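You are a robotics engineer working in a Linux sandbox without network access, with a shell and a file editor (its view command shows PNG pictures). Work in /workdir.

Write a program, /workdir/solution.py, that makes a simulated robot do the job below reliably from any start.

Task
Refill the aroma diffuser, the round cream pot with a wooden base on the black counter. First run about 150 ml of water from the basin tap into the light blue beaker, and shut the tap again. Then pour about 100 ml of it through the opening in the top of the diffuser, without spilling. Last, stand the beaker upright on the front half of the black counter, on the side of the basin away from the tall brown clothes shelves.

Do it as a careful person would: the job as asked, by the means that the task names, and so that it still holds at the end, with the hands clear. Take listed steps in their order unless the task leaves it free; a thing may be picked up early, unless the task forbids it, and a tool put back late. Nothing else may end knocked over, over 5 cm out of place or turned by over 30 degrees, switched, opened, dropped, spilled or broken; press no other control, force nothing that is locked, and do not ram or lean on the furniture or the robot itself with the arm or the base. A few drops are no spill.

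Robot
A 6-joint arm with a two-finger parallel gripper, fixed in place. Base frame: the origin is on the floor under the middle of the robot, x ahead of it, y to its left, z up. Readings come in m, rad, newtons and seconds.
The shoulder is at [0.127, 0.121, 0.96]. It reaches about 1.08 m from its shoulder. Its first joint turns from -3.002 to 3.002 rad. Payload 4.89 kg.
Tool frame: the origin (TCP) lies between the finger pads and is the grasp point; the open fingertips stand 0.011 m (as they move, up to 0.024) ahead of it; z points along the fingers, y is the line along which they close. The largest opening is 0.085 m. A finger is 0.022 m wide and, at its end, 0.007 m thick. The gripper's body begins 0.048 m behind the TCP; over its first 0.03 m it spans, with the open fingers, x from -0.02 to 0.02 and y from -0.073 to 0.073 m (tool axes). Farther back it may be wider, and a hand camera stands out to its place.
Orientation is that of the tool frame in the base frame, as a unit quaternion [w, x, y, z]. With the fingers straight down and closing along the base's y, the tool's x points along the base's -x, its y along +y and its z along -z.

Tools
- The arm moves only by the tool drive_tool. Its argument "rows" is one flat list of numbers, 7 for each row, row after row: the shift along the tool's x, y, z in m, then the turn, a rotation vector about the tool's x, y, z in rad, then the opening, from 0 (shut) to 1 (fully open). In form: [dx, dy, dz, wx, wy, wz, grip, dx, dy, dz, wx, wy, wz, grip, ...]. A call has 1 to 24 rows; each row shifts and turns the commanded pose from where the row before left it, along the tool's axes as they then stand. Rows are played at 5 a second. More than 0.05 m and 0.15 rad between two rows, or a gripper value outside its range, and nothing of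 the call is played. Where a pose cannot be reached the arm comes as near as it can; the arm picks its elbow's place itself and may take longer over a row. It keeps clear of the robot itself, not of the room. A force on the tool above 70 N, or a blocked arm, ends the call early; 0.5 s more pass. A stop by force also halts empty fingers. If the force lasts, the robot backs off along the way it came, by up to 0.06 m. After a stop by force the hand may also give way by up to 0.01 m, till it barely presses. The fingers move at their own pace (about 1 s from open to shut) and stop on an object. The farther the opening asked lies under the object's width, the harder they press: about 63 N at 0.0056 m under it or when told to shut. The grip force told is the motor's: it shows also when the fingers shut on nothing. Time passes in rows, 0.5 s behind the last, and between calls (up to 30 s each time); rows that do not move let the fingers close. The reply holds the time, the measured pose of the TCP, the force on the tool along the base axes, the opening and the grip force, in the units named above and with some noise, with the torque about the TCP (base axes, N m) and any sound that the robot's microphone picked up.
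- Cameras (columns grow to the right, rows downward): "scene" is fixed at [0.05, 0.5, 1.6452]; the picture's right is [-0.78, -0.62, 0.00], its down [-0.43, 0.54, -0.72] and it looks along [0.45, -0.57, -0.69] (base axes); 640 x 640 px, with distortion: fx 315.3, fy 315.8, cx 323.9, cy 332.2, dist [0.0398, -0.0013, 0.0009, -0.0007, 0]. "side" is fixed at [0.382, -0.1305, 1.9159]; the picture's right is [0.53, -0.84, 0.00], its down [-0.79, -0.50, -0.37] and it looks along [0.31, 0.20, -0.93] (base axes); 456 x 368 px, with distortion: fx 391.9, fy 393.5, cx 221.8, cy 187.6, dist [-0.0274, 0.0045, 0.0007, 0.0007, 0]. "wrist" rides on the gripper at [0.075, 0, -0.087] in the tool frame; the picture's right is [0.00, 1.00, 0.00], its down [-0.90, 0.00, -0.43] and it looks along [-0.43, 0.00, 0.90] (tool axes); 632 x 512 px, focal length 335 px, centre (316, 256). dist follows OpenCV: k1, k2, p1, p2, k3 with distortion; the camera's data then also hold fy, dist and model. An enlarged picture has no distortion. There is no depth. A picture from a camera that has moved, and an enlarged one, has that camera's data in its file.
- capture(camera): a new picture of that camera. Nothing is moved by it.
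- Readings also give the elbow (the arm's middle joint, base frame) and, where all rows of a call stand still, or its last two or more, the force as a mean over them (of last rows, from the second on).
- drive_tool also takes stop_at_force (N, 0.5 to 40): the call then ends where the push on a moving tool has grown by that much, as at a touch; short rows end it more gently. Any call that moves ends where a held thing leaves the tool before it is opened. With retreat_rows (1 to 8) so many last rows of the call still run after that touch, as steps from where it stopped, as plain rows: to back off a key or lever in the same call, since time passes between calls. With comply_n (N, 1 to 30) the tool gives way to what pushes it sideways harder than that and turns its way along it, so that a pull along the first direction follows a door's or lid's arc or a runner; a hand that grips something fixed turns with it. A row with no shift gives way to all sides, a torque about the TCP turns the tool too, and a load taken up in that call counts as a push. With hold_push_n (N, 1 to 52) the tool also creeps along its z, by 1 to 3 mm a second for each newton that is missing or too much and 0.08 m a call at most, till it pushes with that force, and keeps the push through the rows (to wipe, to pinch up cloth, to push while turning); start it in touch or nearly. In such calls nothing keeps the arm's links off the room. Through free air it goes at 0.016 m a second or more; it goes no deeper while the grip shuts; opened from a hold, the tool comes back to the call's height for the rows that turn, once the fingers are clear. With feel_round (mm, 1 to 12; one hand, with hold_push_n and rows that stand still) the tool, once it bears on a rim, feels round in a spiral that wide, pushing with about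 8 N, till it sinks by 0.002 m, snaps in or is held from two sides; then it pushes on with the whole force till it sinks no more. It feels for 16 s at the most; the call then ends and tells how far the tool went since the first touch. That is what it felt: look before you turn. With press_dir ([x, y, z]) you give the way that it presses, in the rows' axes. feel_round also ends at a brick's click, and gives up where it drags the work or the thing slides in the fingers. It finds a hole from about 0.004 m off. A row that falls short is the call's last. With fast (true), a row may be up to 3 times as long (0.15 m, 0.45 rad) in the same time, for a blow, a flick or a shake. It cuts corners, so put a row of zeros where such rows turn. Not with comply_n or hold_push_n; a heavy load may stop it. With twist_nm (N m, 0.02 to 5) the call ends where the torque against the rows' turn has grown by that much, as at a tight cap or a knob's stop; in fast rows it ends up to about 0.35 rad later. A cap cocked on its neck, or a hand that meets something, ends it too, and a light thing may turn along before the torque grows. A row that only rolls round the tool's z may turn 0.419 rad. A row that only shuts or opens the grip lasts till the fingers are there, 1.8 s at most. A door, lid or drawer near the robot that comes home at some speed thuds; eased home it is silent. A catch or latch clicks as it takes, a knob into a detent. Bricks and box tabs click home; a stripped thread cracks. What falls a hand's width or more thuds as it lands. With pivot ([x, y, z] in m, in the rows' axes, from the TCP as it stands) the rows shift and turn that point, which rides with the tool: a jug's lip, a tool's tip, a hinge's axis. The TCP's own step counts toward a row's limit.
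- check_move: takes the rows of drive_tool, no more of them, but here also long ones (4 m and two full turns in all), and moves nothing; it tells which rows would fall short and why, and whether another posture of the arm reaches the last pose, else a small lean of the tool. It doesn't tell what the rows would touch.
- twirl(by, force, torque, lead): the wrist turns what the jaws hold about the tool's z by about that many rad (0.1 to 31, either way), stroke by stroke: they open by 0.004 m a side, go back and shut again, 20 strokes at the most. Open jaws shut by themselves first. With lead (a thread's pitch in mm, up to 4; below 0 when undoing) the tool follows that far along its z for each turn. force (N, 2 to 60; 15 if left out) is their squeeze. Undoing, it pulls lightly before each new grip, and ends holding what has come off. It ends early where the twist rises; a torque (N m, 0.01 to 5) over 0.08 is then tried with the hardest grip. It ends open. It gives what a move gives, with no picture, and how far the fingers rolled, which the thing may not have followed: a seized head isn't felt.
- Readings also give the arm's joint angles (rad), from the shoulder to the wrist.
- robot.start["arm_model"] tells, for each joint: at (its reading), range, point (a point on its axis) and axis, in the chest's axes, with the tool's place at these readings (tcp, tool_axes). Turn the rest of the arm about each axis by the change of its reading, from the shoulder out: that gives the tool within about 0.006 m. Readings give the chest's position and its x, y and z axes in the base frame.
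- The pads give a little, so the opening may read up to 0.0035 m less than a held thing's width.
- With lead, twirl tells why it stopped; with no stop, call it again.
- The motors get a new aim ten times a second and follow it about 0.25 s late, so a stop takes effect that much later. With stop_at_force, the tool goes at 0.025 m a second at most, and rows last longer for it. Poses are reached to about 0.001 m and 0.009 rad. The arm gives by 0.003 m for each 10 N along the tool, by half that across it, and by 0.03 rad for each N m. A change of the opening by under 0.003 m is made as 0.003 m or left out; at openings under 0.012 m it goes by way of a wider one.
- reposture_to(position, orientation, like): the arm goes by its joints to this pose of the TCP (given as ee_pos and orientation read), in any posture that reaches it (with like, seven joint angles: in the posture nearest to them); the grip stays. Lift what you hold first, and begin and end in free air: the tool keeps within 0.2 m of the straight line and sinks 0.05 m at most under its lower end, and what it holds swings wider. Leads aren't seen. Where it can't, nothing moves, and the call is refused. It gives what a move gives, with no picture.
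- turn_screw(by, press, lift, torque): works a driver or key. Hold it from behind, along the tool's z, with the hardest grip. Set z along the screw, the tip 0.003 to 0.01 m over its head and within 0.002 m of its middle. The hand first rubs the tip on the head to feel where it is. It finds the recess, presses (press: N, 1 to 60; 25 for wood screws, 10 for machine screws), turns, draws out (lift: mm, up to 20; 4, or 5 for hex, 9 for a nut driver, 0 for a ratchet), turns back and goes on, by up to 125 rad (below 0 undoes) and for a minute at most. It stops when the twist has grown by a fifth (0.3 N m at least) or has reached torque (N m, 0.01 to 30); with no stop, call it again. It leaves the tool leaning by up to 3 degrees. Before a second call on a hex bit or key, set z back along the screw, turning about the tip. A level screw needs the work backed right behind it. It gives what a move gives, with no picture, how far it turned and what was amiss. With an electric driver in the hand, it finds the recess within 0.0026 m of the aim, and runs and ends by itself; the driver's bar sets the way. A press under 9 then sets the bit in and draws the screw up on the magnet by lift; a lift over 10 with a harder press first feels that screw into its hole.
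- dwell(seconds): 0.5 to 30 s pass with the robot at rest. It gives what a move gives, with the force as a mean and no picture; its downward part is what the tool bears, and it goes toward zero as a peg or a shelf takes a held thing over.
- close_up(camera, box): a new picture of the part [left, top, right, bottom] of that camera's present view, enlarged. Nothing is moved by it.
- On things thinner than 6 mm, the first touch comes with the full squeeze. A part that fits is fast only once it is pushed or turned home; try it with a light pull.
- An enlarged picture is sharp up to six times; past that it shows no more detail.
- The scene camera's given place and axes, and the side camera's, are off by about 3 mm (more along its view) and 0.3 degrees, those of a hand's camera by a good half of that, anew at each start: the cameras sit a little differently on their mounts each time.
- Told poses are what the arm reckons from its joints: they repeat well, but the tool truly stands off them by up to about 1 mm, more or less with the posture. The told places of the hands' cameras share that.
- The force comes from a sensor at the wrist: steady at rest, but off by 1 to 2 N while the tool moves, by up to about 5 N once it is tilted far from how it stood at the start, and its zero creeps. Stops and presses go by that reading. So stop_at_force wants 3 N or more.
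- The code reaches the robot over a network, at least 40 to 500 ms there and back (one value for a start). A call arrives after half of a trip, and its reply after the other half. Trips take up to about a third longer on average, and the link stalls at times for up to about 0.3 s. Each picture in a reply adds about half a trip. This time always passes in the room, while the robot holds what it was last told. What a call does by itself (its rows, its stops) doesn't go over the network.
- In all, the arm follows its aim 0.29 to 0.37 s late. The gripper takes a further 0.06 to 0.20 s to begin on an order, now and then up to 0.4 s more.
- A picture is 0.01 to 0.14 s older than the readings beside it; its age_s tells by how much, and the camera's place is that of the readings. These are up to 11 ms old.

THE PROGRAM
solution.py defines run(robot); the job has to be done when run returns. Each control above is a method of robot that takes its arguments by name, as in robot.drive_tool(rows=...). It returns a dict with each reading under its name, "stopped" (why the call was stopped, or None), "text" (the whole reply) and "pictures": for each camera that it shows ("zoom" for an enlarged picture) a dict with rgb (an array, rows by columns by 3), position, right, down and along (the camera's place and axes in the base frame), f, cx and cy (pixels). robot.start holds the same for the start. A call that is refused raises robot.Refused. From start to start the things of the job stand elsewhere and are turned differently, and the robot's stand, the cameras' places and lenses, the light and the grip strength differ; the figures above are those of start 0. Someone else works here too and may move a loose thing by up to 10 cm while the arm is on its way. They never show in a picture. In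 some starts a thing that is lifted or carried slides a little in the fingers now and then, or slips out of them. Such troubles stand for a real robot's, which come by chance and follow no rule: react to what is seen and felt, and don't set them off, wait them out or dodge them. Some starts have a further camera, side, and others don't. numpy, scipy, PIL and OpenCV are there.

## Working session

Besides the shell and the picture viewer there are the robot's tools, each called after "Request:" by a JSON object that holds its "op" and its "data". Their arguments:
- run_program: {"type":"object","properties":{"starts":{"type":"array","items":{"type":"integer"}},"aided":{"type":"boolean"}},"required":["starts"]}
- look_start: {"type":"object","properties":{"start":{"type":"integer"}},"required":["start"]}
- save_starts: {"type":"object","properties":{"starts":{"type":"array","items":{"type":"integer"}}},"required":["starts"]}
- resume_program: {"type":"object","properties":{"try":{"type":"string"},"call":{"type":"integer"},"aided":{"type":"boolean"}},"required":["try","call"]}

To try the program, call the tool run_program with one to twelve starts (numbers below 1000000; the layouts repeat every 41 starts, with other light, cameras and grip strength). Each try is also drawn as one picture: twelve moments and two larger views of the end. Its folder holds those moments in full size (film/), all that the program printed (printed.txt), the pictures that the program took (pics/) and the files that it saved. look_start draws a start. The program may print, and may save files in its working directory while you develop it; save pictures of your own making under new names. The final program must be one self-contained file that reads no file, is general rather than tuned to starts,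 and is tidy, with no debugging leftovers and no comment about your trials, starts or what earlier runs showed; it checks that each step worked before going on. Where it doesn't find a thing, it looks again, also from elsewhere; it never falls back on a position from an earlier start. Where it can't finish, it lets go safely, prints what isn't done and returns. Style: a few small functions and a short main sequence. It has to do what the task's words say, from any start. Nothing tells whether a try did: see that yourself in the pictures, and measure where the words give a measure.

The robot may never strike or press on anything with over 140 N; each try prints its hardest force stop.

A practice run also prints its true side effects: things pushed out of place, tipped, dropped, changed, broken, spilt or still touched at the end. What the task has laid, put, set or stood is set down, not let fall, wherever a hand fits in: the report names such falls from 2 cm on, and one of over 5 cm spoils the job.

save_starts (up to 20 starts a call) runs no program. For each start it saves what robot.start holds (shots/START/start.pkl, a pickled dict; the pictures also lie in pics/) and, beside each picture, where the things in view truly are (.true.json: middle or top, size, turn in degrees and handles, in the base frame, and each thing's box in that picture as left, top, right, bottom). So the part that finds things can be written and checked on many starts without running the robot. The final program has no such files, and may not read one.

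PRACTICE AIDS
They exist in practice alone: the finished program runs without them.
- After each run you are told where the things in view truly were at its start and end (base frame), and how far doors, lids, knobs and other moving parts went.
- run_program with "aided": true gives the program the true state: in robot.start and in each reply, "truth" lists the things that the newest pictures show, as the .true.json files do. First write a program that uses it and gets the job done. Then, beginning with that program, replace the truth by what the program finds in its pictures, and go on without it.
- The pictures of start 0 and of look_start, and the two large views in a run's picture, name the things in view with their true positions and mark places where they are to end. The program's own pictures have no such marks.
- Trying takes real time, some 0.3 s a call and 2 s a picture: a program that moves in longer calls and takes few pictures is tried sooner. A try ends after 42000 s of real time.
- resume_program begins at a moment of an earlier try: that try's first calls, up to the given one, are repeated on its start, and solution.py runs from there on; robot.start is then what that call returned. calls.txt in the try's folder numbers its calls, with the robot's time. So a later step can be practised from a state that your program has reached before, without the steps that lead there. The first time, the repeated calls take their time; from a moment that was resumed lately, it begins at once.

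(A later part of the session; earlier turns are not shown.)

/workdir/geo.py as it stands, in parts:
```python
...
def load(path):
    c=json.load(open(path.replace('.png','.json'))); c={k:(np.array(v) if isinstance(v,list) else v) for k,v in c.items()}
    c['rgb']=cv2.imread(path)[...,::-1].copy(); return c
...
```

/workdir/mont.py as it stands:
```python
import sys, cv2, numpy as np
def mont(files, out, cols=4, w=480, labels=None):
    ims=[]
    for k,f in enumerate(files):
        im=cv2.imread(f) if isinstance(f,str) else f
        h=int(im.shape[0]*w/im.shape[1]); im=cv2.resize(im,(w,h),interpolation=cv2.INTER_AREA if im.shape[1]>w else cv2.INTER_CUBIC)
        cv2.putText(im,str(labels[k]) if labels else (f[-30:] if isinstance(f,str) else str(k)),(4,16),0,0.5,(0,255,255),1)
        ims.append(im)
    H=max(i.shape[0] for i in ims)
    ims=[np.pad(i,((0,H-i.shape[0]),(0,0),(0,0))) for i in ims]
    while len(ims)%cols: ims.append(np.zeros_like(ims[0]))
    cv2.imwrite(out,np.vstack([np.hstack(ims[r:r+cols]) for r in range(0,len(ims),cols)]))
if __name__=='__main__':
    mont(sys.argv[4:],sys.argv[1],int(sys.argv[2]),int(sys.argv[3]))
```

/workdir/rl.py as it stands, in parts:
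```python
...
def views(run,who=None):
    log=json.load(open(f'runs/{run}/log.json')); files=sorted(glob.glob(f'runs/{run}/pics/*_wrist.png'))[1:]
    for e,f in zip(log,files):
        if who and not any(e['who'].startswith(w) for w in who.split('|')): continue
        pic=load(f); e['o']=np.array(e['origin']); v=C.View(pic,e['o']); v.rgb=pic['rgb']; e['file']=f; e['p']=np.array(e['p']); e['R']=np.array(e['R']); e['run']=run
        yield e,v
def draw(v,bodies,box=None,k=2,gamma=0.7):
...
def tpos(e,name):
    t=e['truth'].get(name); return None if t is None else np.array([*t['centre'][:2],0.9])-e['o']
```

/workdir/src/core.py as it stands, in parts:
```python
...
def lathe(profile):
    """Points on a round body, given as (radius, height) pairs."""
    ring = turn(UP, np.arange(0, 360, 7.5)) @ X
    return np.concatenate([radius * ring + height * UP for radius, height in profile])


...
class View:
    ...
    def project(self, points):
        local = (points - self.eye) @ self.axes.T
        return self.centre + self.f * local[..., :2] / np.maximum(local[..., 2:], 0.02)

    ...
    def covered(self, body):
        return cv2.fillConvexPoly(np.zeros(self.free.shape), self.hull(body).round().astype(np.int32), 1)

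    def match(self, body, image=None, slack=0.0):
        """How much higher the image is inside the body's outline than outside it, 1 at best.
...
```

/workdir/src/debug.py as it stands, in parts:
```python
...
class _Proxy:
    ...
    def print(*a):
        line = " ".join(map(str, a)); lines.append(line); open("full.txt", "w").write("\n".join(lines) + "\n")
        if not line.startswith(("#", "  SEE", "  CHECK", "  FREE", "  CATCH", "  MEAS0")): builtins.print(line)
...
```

```bash
cd /workdir && sed -n '/^#1[6-9] /,/^#47/p' runs/015_start36/full.txt | cut -c1-200; sed -n '24,42p' runs/015_start36/calls.txt | cut -c1-200; grep -h "CHECK_HOLD" runs/015_start{3,4,5,7,8,9,12,13,20,29,36}/full.txt | cut -c1-120
```

```text
#16 move<set_tap<draw_water rows 1 p [0.0255 0.0112 1.1086] F [1.0, 0.5, 1.1] w 0.0427 0.1 t 28.3  
#17 move<travel<pick_up rows 19 p [-0.221   0.5204  1.0905] F [1.8, 1.3, 1.3] w 0.0851 0.1 t 33.1  
  SEE #18 pick_up beaker [-0.224   0.5738] z 0.2 q 0.87 err [0.5 0.9]
#19 move<pick_up<draw_water rows 7 p [-0.2235  0.5735  0.9857] F [1.9, 0.9, 1.4] w 0.0851 0.0 t 36.2  
  SEE #20 pick_up beaker [-0.224   0.5737] z -0.3 q 0.86 err [0.5 0.8]
#21 grip<pick_up<draw_water rows 1 p [-0.2236  0.5733  0.986 ] F [1.6, 0.7, 3.0] w 0.0707 44.9 t 38.5  
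#22 move<pick_up<draw_water rows 8 p [-0.2243  0.5737  1.1361] F [1.5, 1.2, 0.9] w 0.0707 45.1 t 41.0  
  CHECK_HOLD #23 ('pitch 55.1 foot [  0.8   0.  -86.5] q 0.84 tilt 0.4', (array([-0.9,  0.7, -0.4]), 0))
#24 move<travel<catch_water rows 20 p [-0.0669  0.011   1.0574] F [1.1, 1.3, 1.2] w 0.0707 45.1 t 46.8  
#25 move<catch_water<draw_water rows 6 p [-0.027   0.0113  0.9044] F [0.8, 1.1, 2.1] w 0.0707 45.1 t 49.0  
  CHECK_HOLD #26 ('pitch 54.8 foot [  2.9   0.  -86.6] q 0.70 tilt 0.3', (array([ 2.3,  0.3, -1.2]), 0))
#27 move<catch_water<draw_water rows 5 p [0.0412 0.011  0.9044] F [0.8, 1.3, 0.8] w 0.0707 45.2 t 51.6  
#38 move<catch_water<draw_water rows 12 p [-0.0666  0.0108  1.0548] F [1.0, 0.8, -0.8] w 0.0707 45.8 t 72.4  
  CATCH_WATER #38 [np.float64(8.1), array([ 1.8,  3.6,  5.4,  7.2,  9. , 10.8, 12.6, 14.4, 16.2]), array([-83.6, -69.3, -52. , -40.8, -26.5, -14.3,   1. ,  17.3,  35.7]), np.float64(0.9)]
#39 move<travel<put_down rows 15 p [-0.1602  0.4247  1.1367] F [1.7, 1.4, -0.7] w 0.0707 45.6 t 76.3  
#40 move<put_down<draw_water rows 7 p [-0.157   0.4242  1.017 ] F [1.5, 1.0, -0.4] w 0.0707 45.4 t 78.7  
  CHECK_HOLD #41 ('pitch 55.2 foot [  2.3   0.  -87.7] q 0.84 tilt 0.7', (array([ 2.2,  0.3, -1.7]), 0))
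#42 move<put_down<draw_water rows 2 p [-0.1576  0.4245  1.0025] F [1.2, 1.4, -0.5] w 0.0707 46.1 t 80.8  
#43 move<put_down<draw_water rows 8 p [-0.1569  0.4255  0.986 ] F [0.9, 1.1, -1.1] w 0.0707 46.0 t 83.0 stopped in row 7: the force on the tool changed by as much as was asked; the commanded pose now 
#44 grip<put_down<draw_water rows 1 p [-0.1567  0.4255  0.9862] F [1.1, 1.3, 1.8] w 0.0851 0.0 t 84.5  
#45 move<put_down<draw_water rows 6 p [-0.2067  0.4247  1.0897] F [0.7, 1.1, 2.0] w 0.0851 0.1 t 86.6  
  SEE #46 put_down beaker [-0.1549  0.4253] z 0.1 q 0.85 err [1.6 0.4]
#47 move<travel<set_tap rows 16 p [0.026  0.0118 1.1096] F [1.3, 1.9, 1.6] w 0.0423 0.0 t 91.5  
24 46.8 s drive_tool
25 49.0 s drive_tool
26 49.2 s capture
27 51.6 s drive_tool
28 53.4 s dwell
29 55.2 s dwell
30 57.0 s dwell
31 58.8 s dwell
32 60.6 s dwell
33 62.4 s dwell
34 64.2 s dwell
35 66.0 s dwell
36 67.8 s dwell
37 69.1 s dwell
38 72.4 s drive_tool
39 76.3 s drive_tool
40 78.7 s drive_tool
41 79.0 s capture
42 80.8 s drive_tool
  CHECK_HOLD #23 ('pitch 55.5 foot [  1.8   0.  -87. ] q 0.88 tilt 0.6', (array([-0.4,  0. , -0.6]), 1))
  CHECK_HOLD #26 ('pitch 55.9 foot [  2.2   0.  -87. ] q 0.72 tilt 0.6', (array([ 0.5,  0.9, -1.7]), 1))
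  CHECK_HOLD #41 ('pitch 55.7 foot [  2.8   0.  -87.8] q 0.87 tilt 0.5', (array([-0.3, -0.1, -1.2]), 2))
  CHECK_HOLD #67 ('pitch 35.3 foot [  0.4   0.  -85.5] q 0.76 tilt 0.5', (array([ 0.6,  0.4, -1.1]), 0))
  CHECK_HOLD #69 ('pitch 35.5 foot [  0.5   0.  -85.9] q 0.83 tilt 0.4', (array([-0.2,  0.8, -0.9]), 0))
  CHECK_HOLD #74 ('pitch 35.5 foot [  0.7   0.  -85.8] q 0.83 tilt 0.5', (array([-0. ,  0.5, -1. ]), 1))
  CHECK_HOLD #77 ('pitch 34.9 foot [  0.5   0.  -85.7] q 0.85 tilt 1.0', (array([ 0.4,  0.7, -0.7]), 1))
  CHECK_HOLD #24 ('pitch 55.6 foot [  2.4   0.  -90. ] q 0.87 tilt 0.6', (array([-1. , -0.3, -3.8]), 1))
  CHECK_HOLD #27 ('pitch 56.0 foot [  1.6   0.  -90.8] q 0.72 tilt 0.3', (array([-1.1,  0.5, -3.9]), 1))
  CHECK_HOLD #41 ('pitch 56.0 foot [  0.9   0.  -89.7] q 0.88 tilt 0.3', (array([-2.7, -0.5, -3.6]), 1))
  CHECK_HOLD #67 ('pitch 35.3 foot [  1.1   0.  -89.3] q 0.81 tilt 0.3', (array([-0.3,  0.1, -4. ]), 0))
  CHECK_HOLD #69 ('pitch 35.7 foot [  2.1   0.  -89. ] q 0.85 tilt 0.4', (array([ 0. , -0. , -3.3]), 0))
  CHECK_HOLD #74 ('pitch 35.9 foot [  2.1   0.  -89. ] q 0.85 tilt 0.2', (array([ 0.1,  0.3, -3.6]), 1))
  CHECK_HOLD #77 ('pitch 35.6 foot [  0.5   0.  -89.2] q 0.88 tilt 0.4', (array([-2.1,  0.5, -3. ]), 1))
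  CHECK_HOLD #23 ('pitch 55.3 foot [  1.    0.  -87.7] q 0.84 tilt 0.4', (array([ 3.1,  2.3, -2.1]), 1))
  CHECK_HOLD #26 ('pitch 55.5 foot [  0.2   0.  -87.8] q 0.72 tilt 0.5', (array([ 3.5,  1.1, -1.8]), 1))
  CHECK_HOLD #40 ('pitch 54.8 foot [  1.6   0.  -87.6] q 0.88 tilt 0.8', (array([ 2.9,  0.4, -1.7]), 1))
  CHECK_HOLD #66 ('pitch 34.9 foot [ -0.8   0.  -85.3] q 0.69 tilt 0.3', (array([2.1, 0.8, 0.2]), 1))
  CHECK_HOLD #68 ('pitch 35.3 foot [  0.1   0.  -86.1] q 0.82 tilt 0.7', (array([1.7, 3.9, 0.2]), 1))
  CHECK_HOLD #73 ('pitch 35.5 foot [ -1.    0.  -84.9] q 0.83 tilt 0.2', (array([1. , 2. , 0.9]), 0))
  CHECK_HOLD #76 ('pitch 35.0 foot [ -0.2   0.  -86.2] q 0.81 tilt 0.6', (array([ 2.4,  1. , -0.6]), 1))
  CHECK_HOLD #23 ('pitch 55.5 foot [  3.9   0.  -90.3] q 0.82 tilt 0.4', (array([ 2.2,  1.2, -4.6]), 1))
  CHECK_HOLD #26 ('pitch 55.7 foot [  6.    0.  -82.4] q 0.74 tilt 0.3', (array([ 2.6,  1. , -3.2]), 1))
  CHECK_HOLD #41 ('pitch 55.6 foot [  4.8   0.  -81.8] q 0.91 tilt 0.3', (array([ 0.8,  1. , -2.6]), 1))
  CHECK_HOLD #69 ('pitch 35.6 foot [  1.3   0.  -87.7] q 0.74 tilt 0.4', (array([ 3.7,  0.4, -1.9]), 0))
  CHECK_HOLD #71 ('pitch 35.8 foot [  0.9   0.  -88.1] q 0.80 tilt 0.6', (array([ 2.6,  3. , -2.5]), 0))
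  CHECK_HOLD #76 ('pitch 35.7 foot [  0.9   0.  -88. ] q 0.80 tilt 0.6', (array([ 2.4,  3.2, -2.4]), 1))
  CHECK_HOLD #79 ('pitch 36.6 foot [  3.1   0.  -82.8] q 0.82 tilt 1.1', (array([ 5. , -0. , -2.2]), 3))
  CHECK_HOLD #25 ('pitch 55.1 foot [  2.2   0.  -87.6] q 0.88 tilt 0.2', (array([ 0. , -1. , -1.4]), 0))
  CHECK_HOLD #28 ('pitch 55.7 foot [  2.3   0.  -87.6] q 0.70 tilt 0.4', (array([ 0. , -0.6, -2. ]), 0))
  CHECK_HOLD #41 ('pitch 55.6 foot [  1.5   0.  -87. ] q 0.85 tilt 0.4', (array([-0.5, -0. , -1.6]), 1))
  CHECK_HOLD #67 ('pitch 34.8 foot [  0.9   0.  -86.4] q 0.66 tilt 0.1', (array([ 0.7, -0.8, -1.5]), 1))
  CHECK_HOLD #69 ('pitch 35.4 foot [ -1.    0.  -86.8] q 0.81 tilt 0.5', (array([-0.3, -1.1, -1. ]), 0))
  CHECK_HOLD #74 ('pitch 36.0 foot [ -1.2   0.  -86.6] q 0.81 tilt 0.3', (array([-0.4, -1.3, -1.3]), 0))
  CHECK_HOLD #77 ('pitch 35.8 foot [  0.1   0.  -86.5] q 0.72 tilt 0.3', (array([-0.4, -0.9, -1.6]), 1))
  CHECK_HOLD #26 ('pitch 55.9 foot [  1.6   0.  -87.8] q 0.88 tilt 1.0', (array([ 1.4,  0. , -1.6]), 0))
  CHECK_HOLD #29 ('pitch 56.0 foot [  1.5   0.  -88.3] q 0.71 tilt 0.2', (array([ 1.8, -0.7, -1.9]), 1))
  CHECK_HOLD #42 ('pitch 55.9 foot [  2.7   0.  -87.9] q 0.90 tilt 0.1', (array([ 1.3, -0.5, -1.7]), 1))
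  CHECK_HOLD #69 ('pitch 35.1 foot [  0.1   0.  -86.3] q 0.75 tilt 0.2', (array([ 1.4, -1. , -0.5]), 0))
  CHECK_HOLD #71 ('pitch 35.5 foot [ -1.3   0.  -86.7] q 0.79 tilt 1.0', (array([ 0.1,  0.2, -1.1]), 1))
  CHECK_HOLD #76 ('pitch 35.6 foot [ -2.1   0.  -85.1] q 0.78 tilt 0.1', (array([-0.9, -0.9,  0.1]), 1))
  CHECK_HOLD #79 ('pitch 35.4 foot [ -1.2   0.  -85.5] q 0.85 tilt 0.4', (array([ 0.1, -0.4, -0.1]), 1))
  CHECK_HOLD #23 ('pitch 55.2 foot [  2.2   0.  -85.6] q 0.85 tilt 0.5', (array([0.8, 1.8, 0.5]), 1))
  CHECK_HOLD #26 ('pitch 54.2 foot [  4.2   0.  -81.7] q 0.73 tilt 1.1', (array([1.8, 0.6, 0.4]), 2))
  CHECK_HOLD #40 ('pitch 54.4 foot [  3.1   0.  -81.1] q 0.90 tilt 0.2', (array([-0. ,  1.2,  0.6]), 0))
  CHECK_HOLD #67 ('pitch 35.4 foot [ -0.4   0.  -85.2] q 0.77 tilt 0.4', (array([0. , 1.2, 0.6]), 0))
  CHECK_HOLD #69 ('pitch 32.7 foot [  0.3   0.  -80.1] q 0.69 tilt 2.7', (array([1.1, 0.2, 0.9]), 4))
  CHECK_HOLD #74 ('pitch 33.4 foot [ -5.1   0.  -69.8] q 0.56 tilt 0.6', (array([-6.9,  0.2,  6.1]), 3))
  CHECK_HOLD #77 ('pitch 36.9 foot [  5.7   0.  -73.9] q 0.78 tilt 3.4', (array([-0.7,  1.9,  1. ]), 6))
  CHECK_HOLD #23 ('pitch 55.7 foot [ -0.1   0.  -86. ] q 0.85 tilt 0.8', (array([-2. , -0.2,  0.4]), 0))
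  CHECK_HOLD #26 ('pitch 55.8 foot [  0.2   0.  -86.1] q 0.72 tilt 0.1', (array([-1.3, -0.3, -0.5]), 1))
  CHECK_HOLD #39 ('pitch 55.6 foot [ -0.4   0.  -85.4] q 0.86 tilt 0.4', (array([-1.6,  0.1,  0.2]), 1))
  CHECK_HOLD #66 ('pitch 35.0 foot [ -0.2   0.  -86.8] q 0.66 tilt 0.3', (array([-1.5, -0.7, -0.6]), 0))
  CHECK_HOLD #68 ('pitch 34.8 foot [ -0.3   0.  -87. ] q 0.82 tilt 0.5', (array([-1.3, -0.4, -0.1]), 1))
  CHECK_HOLD #73 ('pitch 34.8 foot [  0.    0.  -86.6] q 0.82 tilt 0.2', (array([-0.9, -0.6,  0.4]), 0))
  CHECK_HOLD #76 ('pitch 34.9 foot [ -0.5   0.  -86.7] q 0.72 tilt 0.4', (array([-1.7,  0. , -0. ]), 0))
  CHECK_HOLD #25 ('pitch 54.8 foot [  2.3   0.  -86.1] q 0.73 tilt 0.3', (array([-2. , -0.1, -1.1]), 0))
  CHECK_HOLD #28 ('pitch 55.5 foot [  2.2   0.  -86.8] q 0.70 tilt 0.9', (array([-1.5, -0.1, -1. ]), 1))
  CHECK_HOLD #41 ('pitch 55.3 foot [  1.7   0.  -86.4] q 0.82 tilt 0.2', (array([-1.4, -0.3, -1.6]), 0))
  CHECK_HOLD #67 ('pitch 34.8 foot [  0.6   0.  -88.2] q 0.65 tilt 0.5', (array([-1.6,  0.3, -1.5]), 1))
  CHECK_HOLD #69 ('pitch 35.2 foot [  0.3   0.  -88.3] q 0.84 tilt 0.6', (array([-0.9,  0.2, -2.5]), 0))
  CHECK_HOLD #74 ('pitch 35.2 foot [  0.4   0.  -88.1] q 0.84 tilt 0.3', (array([-1.3, -0. , -2.1]), 1))
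  CHECK_HOLD #77 ('pitch 35.3 foot [ -0.1   0.  -87.9] q 0.75 tilt 0.3', (array([-1.7,  0.1, -2.4]), 1))
  CHECK_HOLD #23 ('pitch 55.1 foot [ -0.3   0.  -86.6] q 0.88 tilt 0.1', (array([ 1.4,  0. , -0.9]), 0))
  CHECK_HOLD #26 ('pitch 55.5 foot [  1.1   0.  -88.4] q 0.71 tilt 0.5', (array([ 2.1,  0. , -2.5]), 0))
  CHECK_HOLD #40 ('pitch 55.2 foot [ -1.2   0.  -86.9] q 0.90 tilt 0.3', (array([-0.1,  0.1, -0.8]), 1))
  CHECK_HOLD #66 ('pitch 35.6 foot [  0.2   0.  -85. ] q 0.77 tilt 0.4', (array([ 0. , -0.8,  0.2]), 0))
  CHECK_HOLD #68 ('pitch 35.6 foot [  3.    0.  -86.6] q 0.80 tilt 0.0', (array([ 1.8, -0.4, -1.8]), 1))
  CHECK_HOLD #73 ('pitch 35.5 foot [  3.    0.  -86.3] q 0.80 tilt 0.2', (array([ 1.9, -0.5, -1.4]), 0))
  CHECK_HOLD #76 ('pitch 35.5 foot [  2.2   0.  -85.9] q 0.84 tilt 0.3', (array([ 1.7,  1.1, -1.3]), 1))
  CHECK_HOLD #23 ('pitch 55.1 foot [  0.8   0.  -86.5] q 0.84 tilt 0.4', (array([-0.9,  0.7, -0.4]), 0))
  CHECK_HOLD #26 ('pitch 54.8 foot [  2.9   0.  -86.6] q 0.70 tilt 0.3', (array([ 2.3,  0.3, -1.2]), 0))
  CHECK_HOLD #41 ('pitch 55.2 foot [  2.3   0.  -87.7] q 0.84 tilt 0.7', (array([ 2.2,  0.3, -1.7]), 0))
  CHECK_HOLD #67 ('pitch 35.2 foot [  1.2   0.  -87.2] q 0.71 tilt 0.2', (array([ 2.9,  0.2, -1. ]), 0))
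  CHECK_HOLD #69 ('pitch 35.1 foot [  0.8   0.  -87.3] q 0.85 tilt 0.1', (array([ 1.3,  2. , -1.4]), 0))
  CHECK_HOLD #74 ('pitch 35.5 foot [  0.6   0.  -87.3] q 0.85 tilt 0.5', (array([ 1. ,  2.5, -1.2]), 1))
  CHECK_HOLD #77 ('pitch 35.6 foot [  0.9   0.  -87.2] q 0.73 tilt 0.1', (array([ 2.2, -0.4, -0.4]), 0))
```

```bash
cd /workdir && cat > t7.py <<'E'
from rl import *
ims=[]
for run,ns in [('015_start6',(65,67,69,100)),('015_start20',(69,)),('015_start3',(69,))]:
    for e,v in views(run):
        if e['n'] in ns:
            D=tpos(e,'aroma diffuser')
            ims.append(draw(v,[C.DIFFUSER+D] if D is not None else [],None,1))
cv2.imwrite('/tmp/a.png',np.vstack([np.hstack(ims[:3]),np.hstack(ims[3:])]))
E
python3 t7.py
```

```text
(no output)
```

View /tmp/a.png

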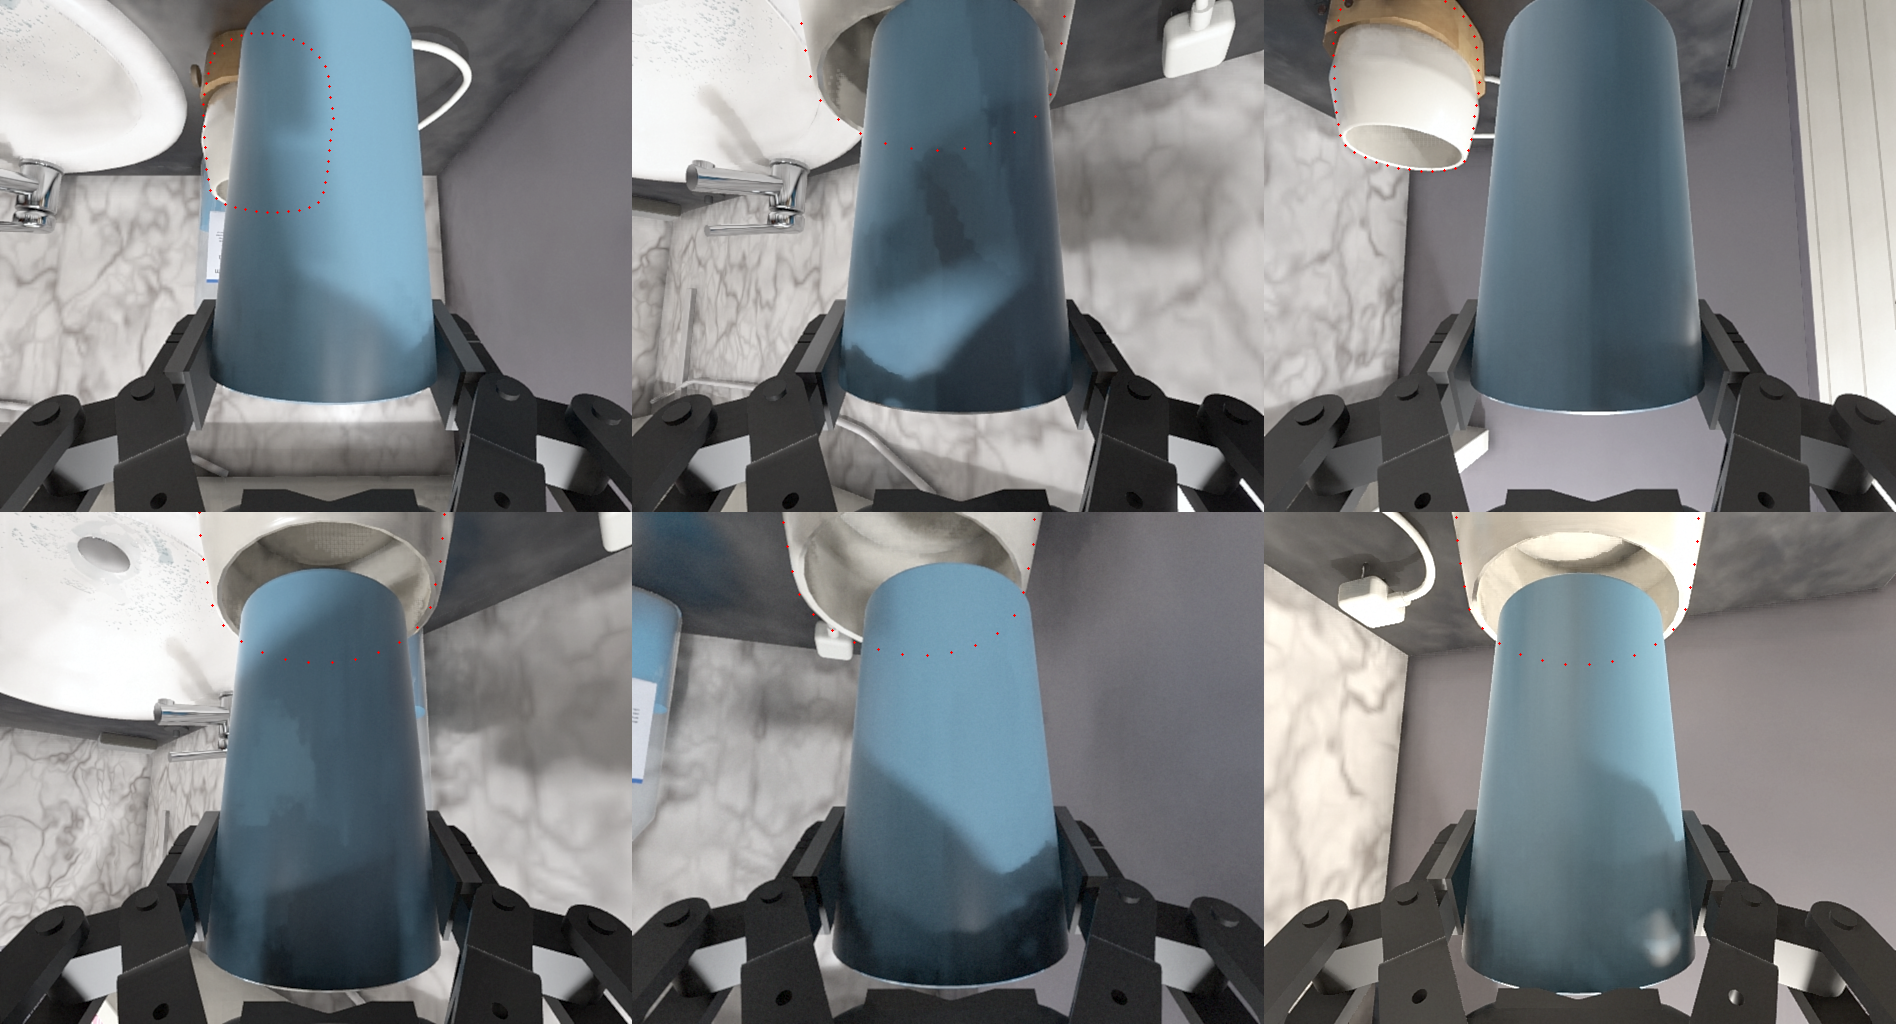

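```bash
cd /workdir && cat > flow.py <<'E'
import re,sys,glob,numpy as np
for d in sorted(sum([glob.glob(f'runs/{a}_start*') for a in sys.argv[1:]],[])):
    L=open(d+'/full.txt').read().split('\n')
    try:
        i=[k for k,l in enumerate(L) if 'CATCH_WATER' in l][0]
    except IndexError: continue
    t=lambda l:float(re.search(r' t ([\d.]+)',l)[1])
    calls={int(l.split()[0]):float(l.split()[1]) for l in open(d+'/calls.txt') if l[0].isdigit()}
    nin=int(L[i-2].split()[0][1:]); nout=int(L[i-1].split()[0][1:])
    rows=int(L[i-1].split()[3])
    est=float(re.search(r'float64\(([\d.]+)',L[i])[1])
    vol=float(re.search(r'\(([\d.]+),',[l for l in L[i:] if 'MEASURE' in l][0])[1])
    lev=[l for l in L[:i] if 'SEE_LEVER' in l][-1].split('(')[1].strip(')').split(', ')
    rtt=calls[nin+2]-calls[nin+1]-1
    T=calls[nout-1]-calls[nin]+rtt
    print(d,'seen',lev[0],'true',lev[-1],'est',est,'vol',vol,'T',round(T,1),'rtt',round(rtt,2),'flow',[round(vol/(T+k),2) for k in (0.5,1,1.5)],'exit',round(calls[nout]-calls[nout-1]-rows*.2-rtt,2))
E
python3 flow.py 015; grep -h -E "SEE #.* (survey|pick_up) beaker" runs/015_start*/full.txt | awk '{print $3,$5,$6,$7}' | head -0; for s in 3 4 5 6 7 8 9 12 13 20 29 36; do grep -E "SEE #.* (survey|pick_up) beaker" runs/015_start$s/full.txt | head -2 | cut -c1-70 | tr '\n' ' '; echo; done; python3 -c "
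import json,glob
for t in json.load(open(glob.glob('shots/0/pics/*scene.true.json')[0])) if isinstance(json.load(open(glob.glob('shots/0/pics/*scene.true.json')[0])),list) else json.load(open(glob.glob('shots/0/pics/*scene.true.json')[0]))['things']:
    if 'diff' in t['name'] or 'beaker' in t['name'] or 'tap' in t['name']: print(t)"
```

```text
runs/015_start12 seen 5.25 true 5.0 est 9.4 vol 149.1 T 14.9 rtt 0.6 flow [9.68, 9.38, 9.09] exit 0.1
runs/015_start13 seen 5.75 true 5.1 est 9.6 vol 159.7 T 15.4 rtt 0.8 flow [10.04, 9.74, 9.45] exit 0.3
runs/015_start20 seen 5.25 true 4.9 est 9.7 vol 143.1 T 14.6 rtt 0.6 flow [9.48, 9.17, 8.89] exit 0.1
runs/015_start29 seen 5.0 true 5.0 est 9.5 vol 155.2 T 15.5 rtt 0.7 flow [9.7, 9.41, 9.13] exit 0.1
runs/015_start3 seen 5.0 true 5.0 est 8.8 vol 162.8 T 16.3 rtt 0.6 flow [9.69, 9.41, 9.15] exit 0.2
runs/015_start36 seen 5.25 true 5.1 est 8.1 vol 184.5 T 18.3 rtt 0.8 flow [9.81, 9.56, 9.32] exit 0.1
runs/015_start4 seen 5.25 true 4.9 est 9.3 vol 155.2 T 15.8 rtt 0.8 flow [9.52, 9.24, 8.97] exit 0.1
runs/015_start5 seen 5.25 true 5.0 est 9.4 vol 149.1 T 14.9 rtt 0.5 flow [9.68, 9.38, 9.09] exit 0.3
runs/015_start6 seen 5.5 true 5.2 est 9.7 vol 150.6 T 14.1 rtt 0.7 flow [10.32, 9.97, 9.65] exit 0.3
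runs/015_start7 seen 4.75 true 4.8 est 9.0 vol 149.1 T 15.8 rtt 0.6 flow [9.15, 8.88, 8.62] exit 0.1
runs/015_start8 seen 5.25 true 5.2 est 10.3 vol 146.1 T 13.9 rtt 0.7 flow [10.15, 9.81, 9.49] exit 0.1
runs/015_start9 seen 5.5 true 5.2 est 9.9 vol 144.6 T 13.9 rtt 0.7 flow [10.04, 9.7, 9.39] exit -0.0
  SEE #6 survey beaker [-0.2374  0.5232] z 0.5 q 0.86 err [-0.1  0.7]   SEE #18 pick_up beaker [-0.2382  0.5226] z 0.3 q 0.90 err [-0.9  0.1 
  SEE #6 survey beaker [-0.1866  0.4472] z -0.3 q 0.81 err [-2.  -0.7]   SEE #19 pick_up beaker [-0.1878  0.4493] z -1.0 q 0.92 err [-3.3  1. 
  SEE #6 survey beaker [-0.246   0.5334] z 0.0 q 0.88 err [2.2 0.8]   SEE #18 pick_up beaker [-0.2464  0.535 ] z -0.2 q 0.89 err [1.8 2.4] 
  SEE #6 survey beaker [-0.1604  0.4664] z -0.1 q 0.80 err [-0.1 -1.7]   SEE #18 pick_up beaker [-0.1635  0.4693] z 2.1 q 0.92 err [-3.2  1.1 
  SEE #6 survey beaker [-0.1634  0.491 ] z 0.2 q 0.89 err [ 1.3 -3.8]   SEE #18 pick_up beaker [-0.1634  0.4921] z -1.1 q 0.92 err [ 1.3 -2. 
  SEE #6 survey beaker [-0.2597  0.4914] z 0.9 q 0.81 err [-0.4 -1.2]   SEE #20 pick_up beaker [-0.2607  0.4918] z 0.9 q 0.92 err [-1.4 -0.8 
  SEE #6 survey beaker [-0.2428  0.4891] z 0.6 q 0.83 err [1.6 0.5]   SEE #21 pick_up beaker [-0.2436  0.4899] z 0.3 q 0.92 err [0.7 1.3] 
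  SEE #6 survey beaker [-0.1789  0.5523] z 0.7 q 0.81 err [ 2.2 -0.2]   SEE #18 pick_up beaker [-0.1804  0.5534] z 1.5 q 0.88 err [0.8 0.9] 
  SEE #6 survey beaker [-0.1718  0.3003] z 0.4 q 0.86 err [ 0.5 -3.1]   SEE #18 pick_up beaker [-0.1737  0.3015] z 1.1 q 0.88 err [-1.4 -1.9 
  SEE #6 survey beaker [-0.0047  0.3556] z 1.0 q 0.81 err [-0.6  0.6]   SEE #20 pick_up beaker [-0.0068  0.3557] z 0.6 q 0.88 err [-2.6  0.8 
  SEE #6 survey beaker [-0.0327  0.4721] z 0.3 q 0.84 err [ 1.3 -0.7]   SEE #18 pick_up beaker [-0.0332  0.4725] z -0.1 q 0.86 err [ 0.9 -0. 
  SEE #6 survey beaker [-0.221   0.5717] z 0.3 q 0.84 err [ 3.5 -1.2]   SEE #18 pick_up beaker [-0.224   0.5738] z 0.2 q 0.87 err [0.5 0.9] 
{'name': 'water beaker', 'centre': [0.632, 0.334, 0.955], 'size': [0.072, 0.07, 0.11], 'yaw': 6.0, 'tilt': 0, 'foot_top_z': [0.9, 1.01], 'box': [189, 371, 206, 405]}
{'name': 'aroma diffuser', 'centre': [0.785, 0.111, 0.96], 'size': [0.119, 0.117, 0.12], 'yaw': -13.0, 'tilt': 0, 'foot_top_z': [0.9, 1.02], 'box': [199, 300, 243, 351]}
```

```bash
cd /workdir && cat > t7.py <<'E'
from rl import *
ims=[]
for run,ns in [('015_start6',(69,135)),('015_start12',(69,74,77)),('015_start7',(79,))]:
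    for e,v in views(run):
        if e['n'] in ns:
            D=tpos(e,'aroma diffuser')
            if run=='015_start6':
                u=v.project(D+0.06*C.UP); ims.append(draw(v,[C.DIFFUSER+D],(u[0]-105,u[1]-85,u[0]+105,u[1]+85),3)[:510,:630]); print(u)
            else:
                import types
                ims.append(draw(v,[],None,1)[:510,:630])
cv2.imwrite('/tmp/a.png',np.vstack([np.hstack(ims[:3]),np.hstack(ims[3:])]))
E
python3 t7.py
```

```text
[147.08927332  89.48514996]
[153.91790968 112.15567408]
```

View /tmp/a.png

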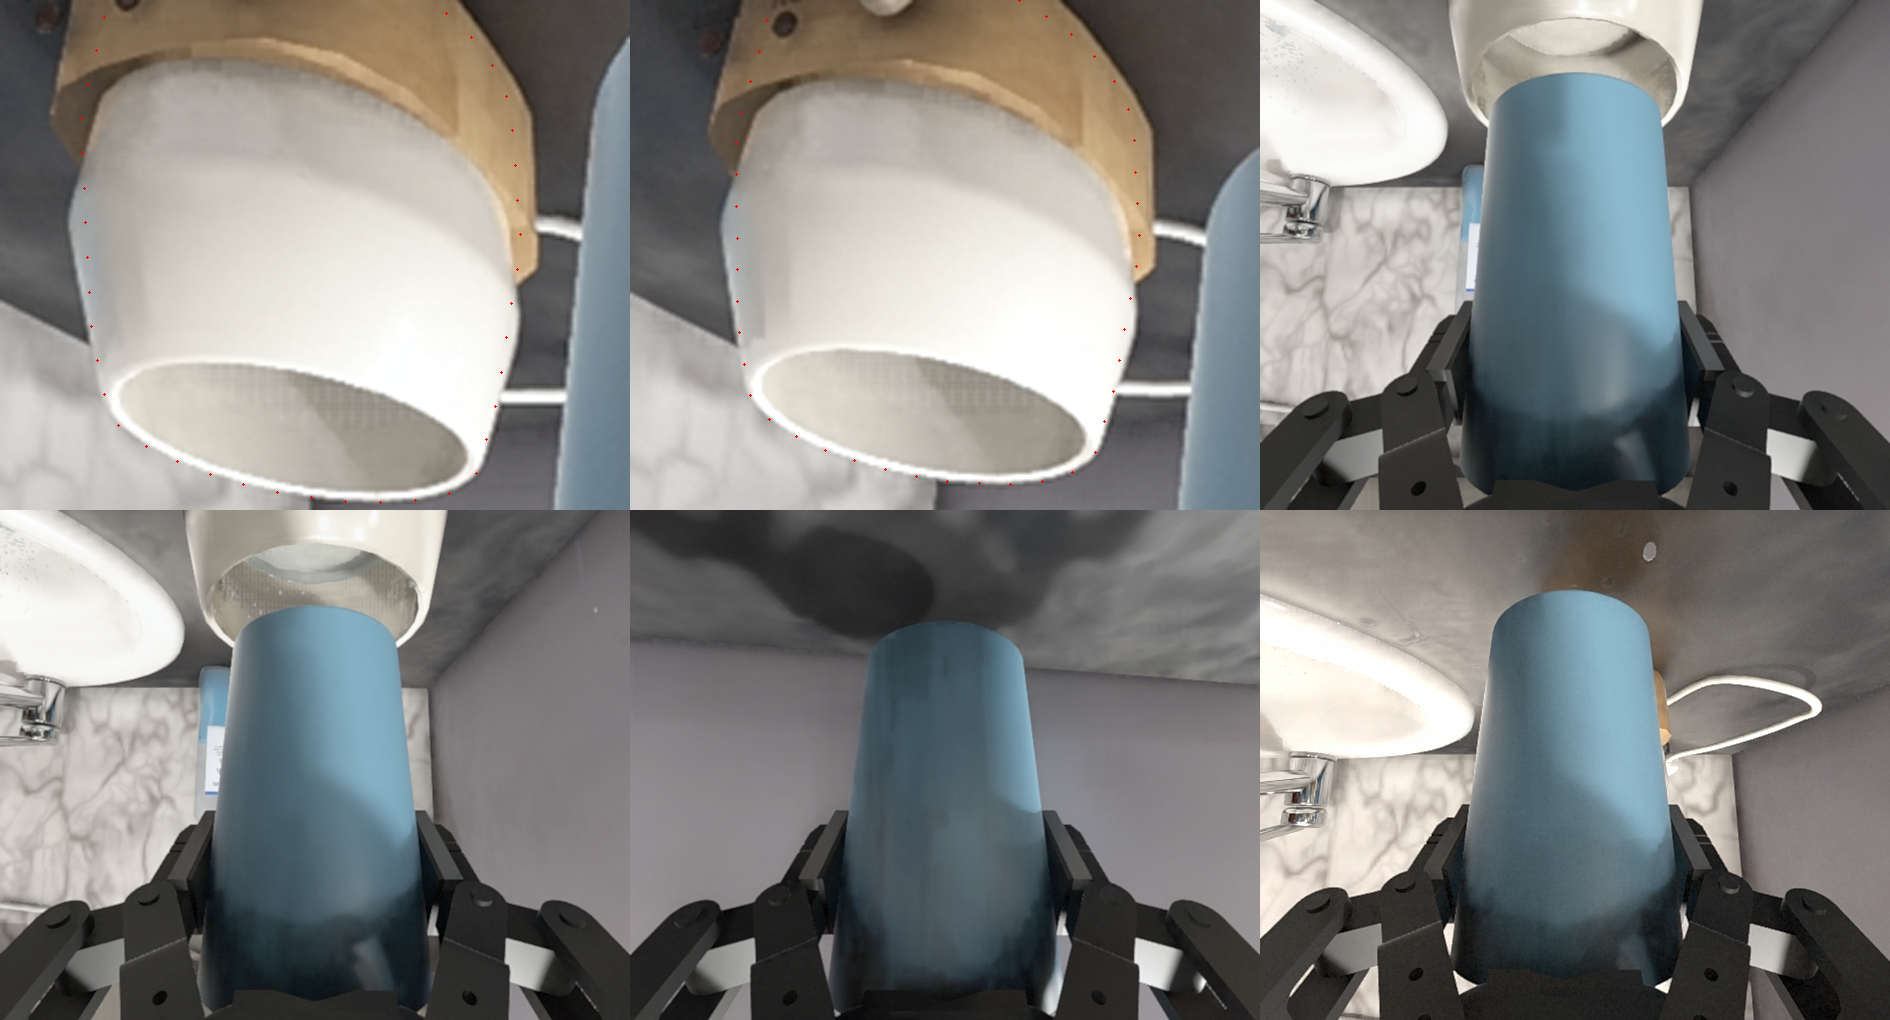

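```bash
cd /workdir && cat > prof.py <<'E'
from rl import *
from scipy.optimize import minimize
import os,pickle
V=[]
for d in sorted(glob.glob('runs/015_start*')):
    run=os.path.basename(d); k=0
    for e,v in views(run,'survey|check_hold|pick_up|put_down'):
        D=tpos(e,'aroma diffuser')
        if D is None or e['n']>104: continue
        if e['who'].startswith('check_hold') and 'sight' not in e['who']: continue
        if e['who'].startswith('survey') and e['n']>10: continue
        t=e['truth'].get('water beaker')
        if t: v.free*=1-cv2.dilate(v.covered(C.lathe([(0.034,-0.057),(0.039,0.057)])+np.array(t['centre'])-e['o']),np.ones((15,15)))
        if (v.covered(C.DIFFUSER+D)*v.free).sum()<2500: continue
        v.c0=v.centre.copy(); V.append((e,v,D))
print(len(V))
P=np.array([0.058,0.067,0.045,0.06,0.07,0.048,0.12])
body=lambda P:C.lathe([(P[0],0.002),(P[1],P[2]),(P[3],P[4]),(P[5],P[6])])
for it in range(4):
    for e,v,D in V:
        def f(s,sl):
            v.centre=v.c0+s; return -v.match(body(P)+D,None,sl)+(s@s)/900
        s=v.centre-v.c0
        for sl in ((0.002,0) if it==0 else (0,)):
            s=minimize(f,s,args=(sl,),method='Nelder-Mead',options=dict(initial_simplex=s+2*np.vstack([[0,0],np.eye(2)]),xatol=.05,fatol=1e-3)).x
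        v.centre=v.c0+s
    g=lambda P:-np.mean([v.match(body(P)+D) for e,v,D in V])
    P=minimize(g,P,method='Nelder-Mead',options=dict(initial_simplex=P+0.002*np.vstack([0*P,np.eye(7)]),xatol=1e-4,fatol=1e-4)).x
    print(P.round(4),g(P))
ims=[]
for e,v,D in V[::max(len(V)//15,1)][:15]:
    u=v.project(C.DIFFUSER+D); c=np.clip((u.min(0)+u.max(0))/2,50,480); h=min(np.ptp(u,axis=0).max()/2+15,150)
    ims.append(cv2.resize(draw(v,[body(P)+D],(c[0]-h,c[1]-h,c[0]+h,c[1]+h),2),(380,380)))
cv2.imwrite('/tmp/a.png',np.vstack([np.hstack(ims[i:i+5]) for i in (0,5,10)]))
E
python3 prof.py
```

```text
91
[0.0593 0.0626 0.0373 0.0588 0.0761 0.0489 0.1197] -0.45212793904777826
[0.0598 0.0624 0.0372 0.0588 0.0766 0.0491 0.1197] -0.4766435245910166
[0.0598 0.0624 0.0371 0.0588 0.0767 0.0493 0.1196] -0.4787968197677376
[0.0598 0.0624 0.0371 0.0588 0.0767 0.0493 0.1196] -0.47923316515019987
```

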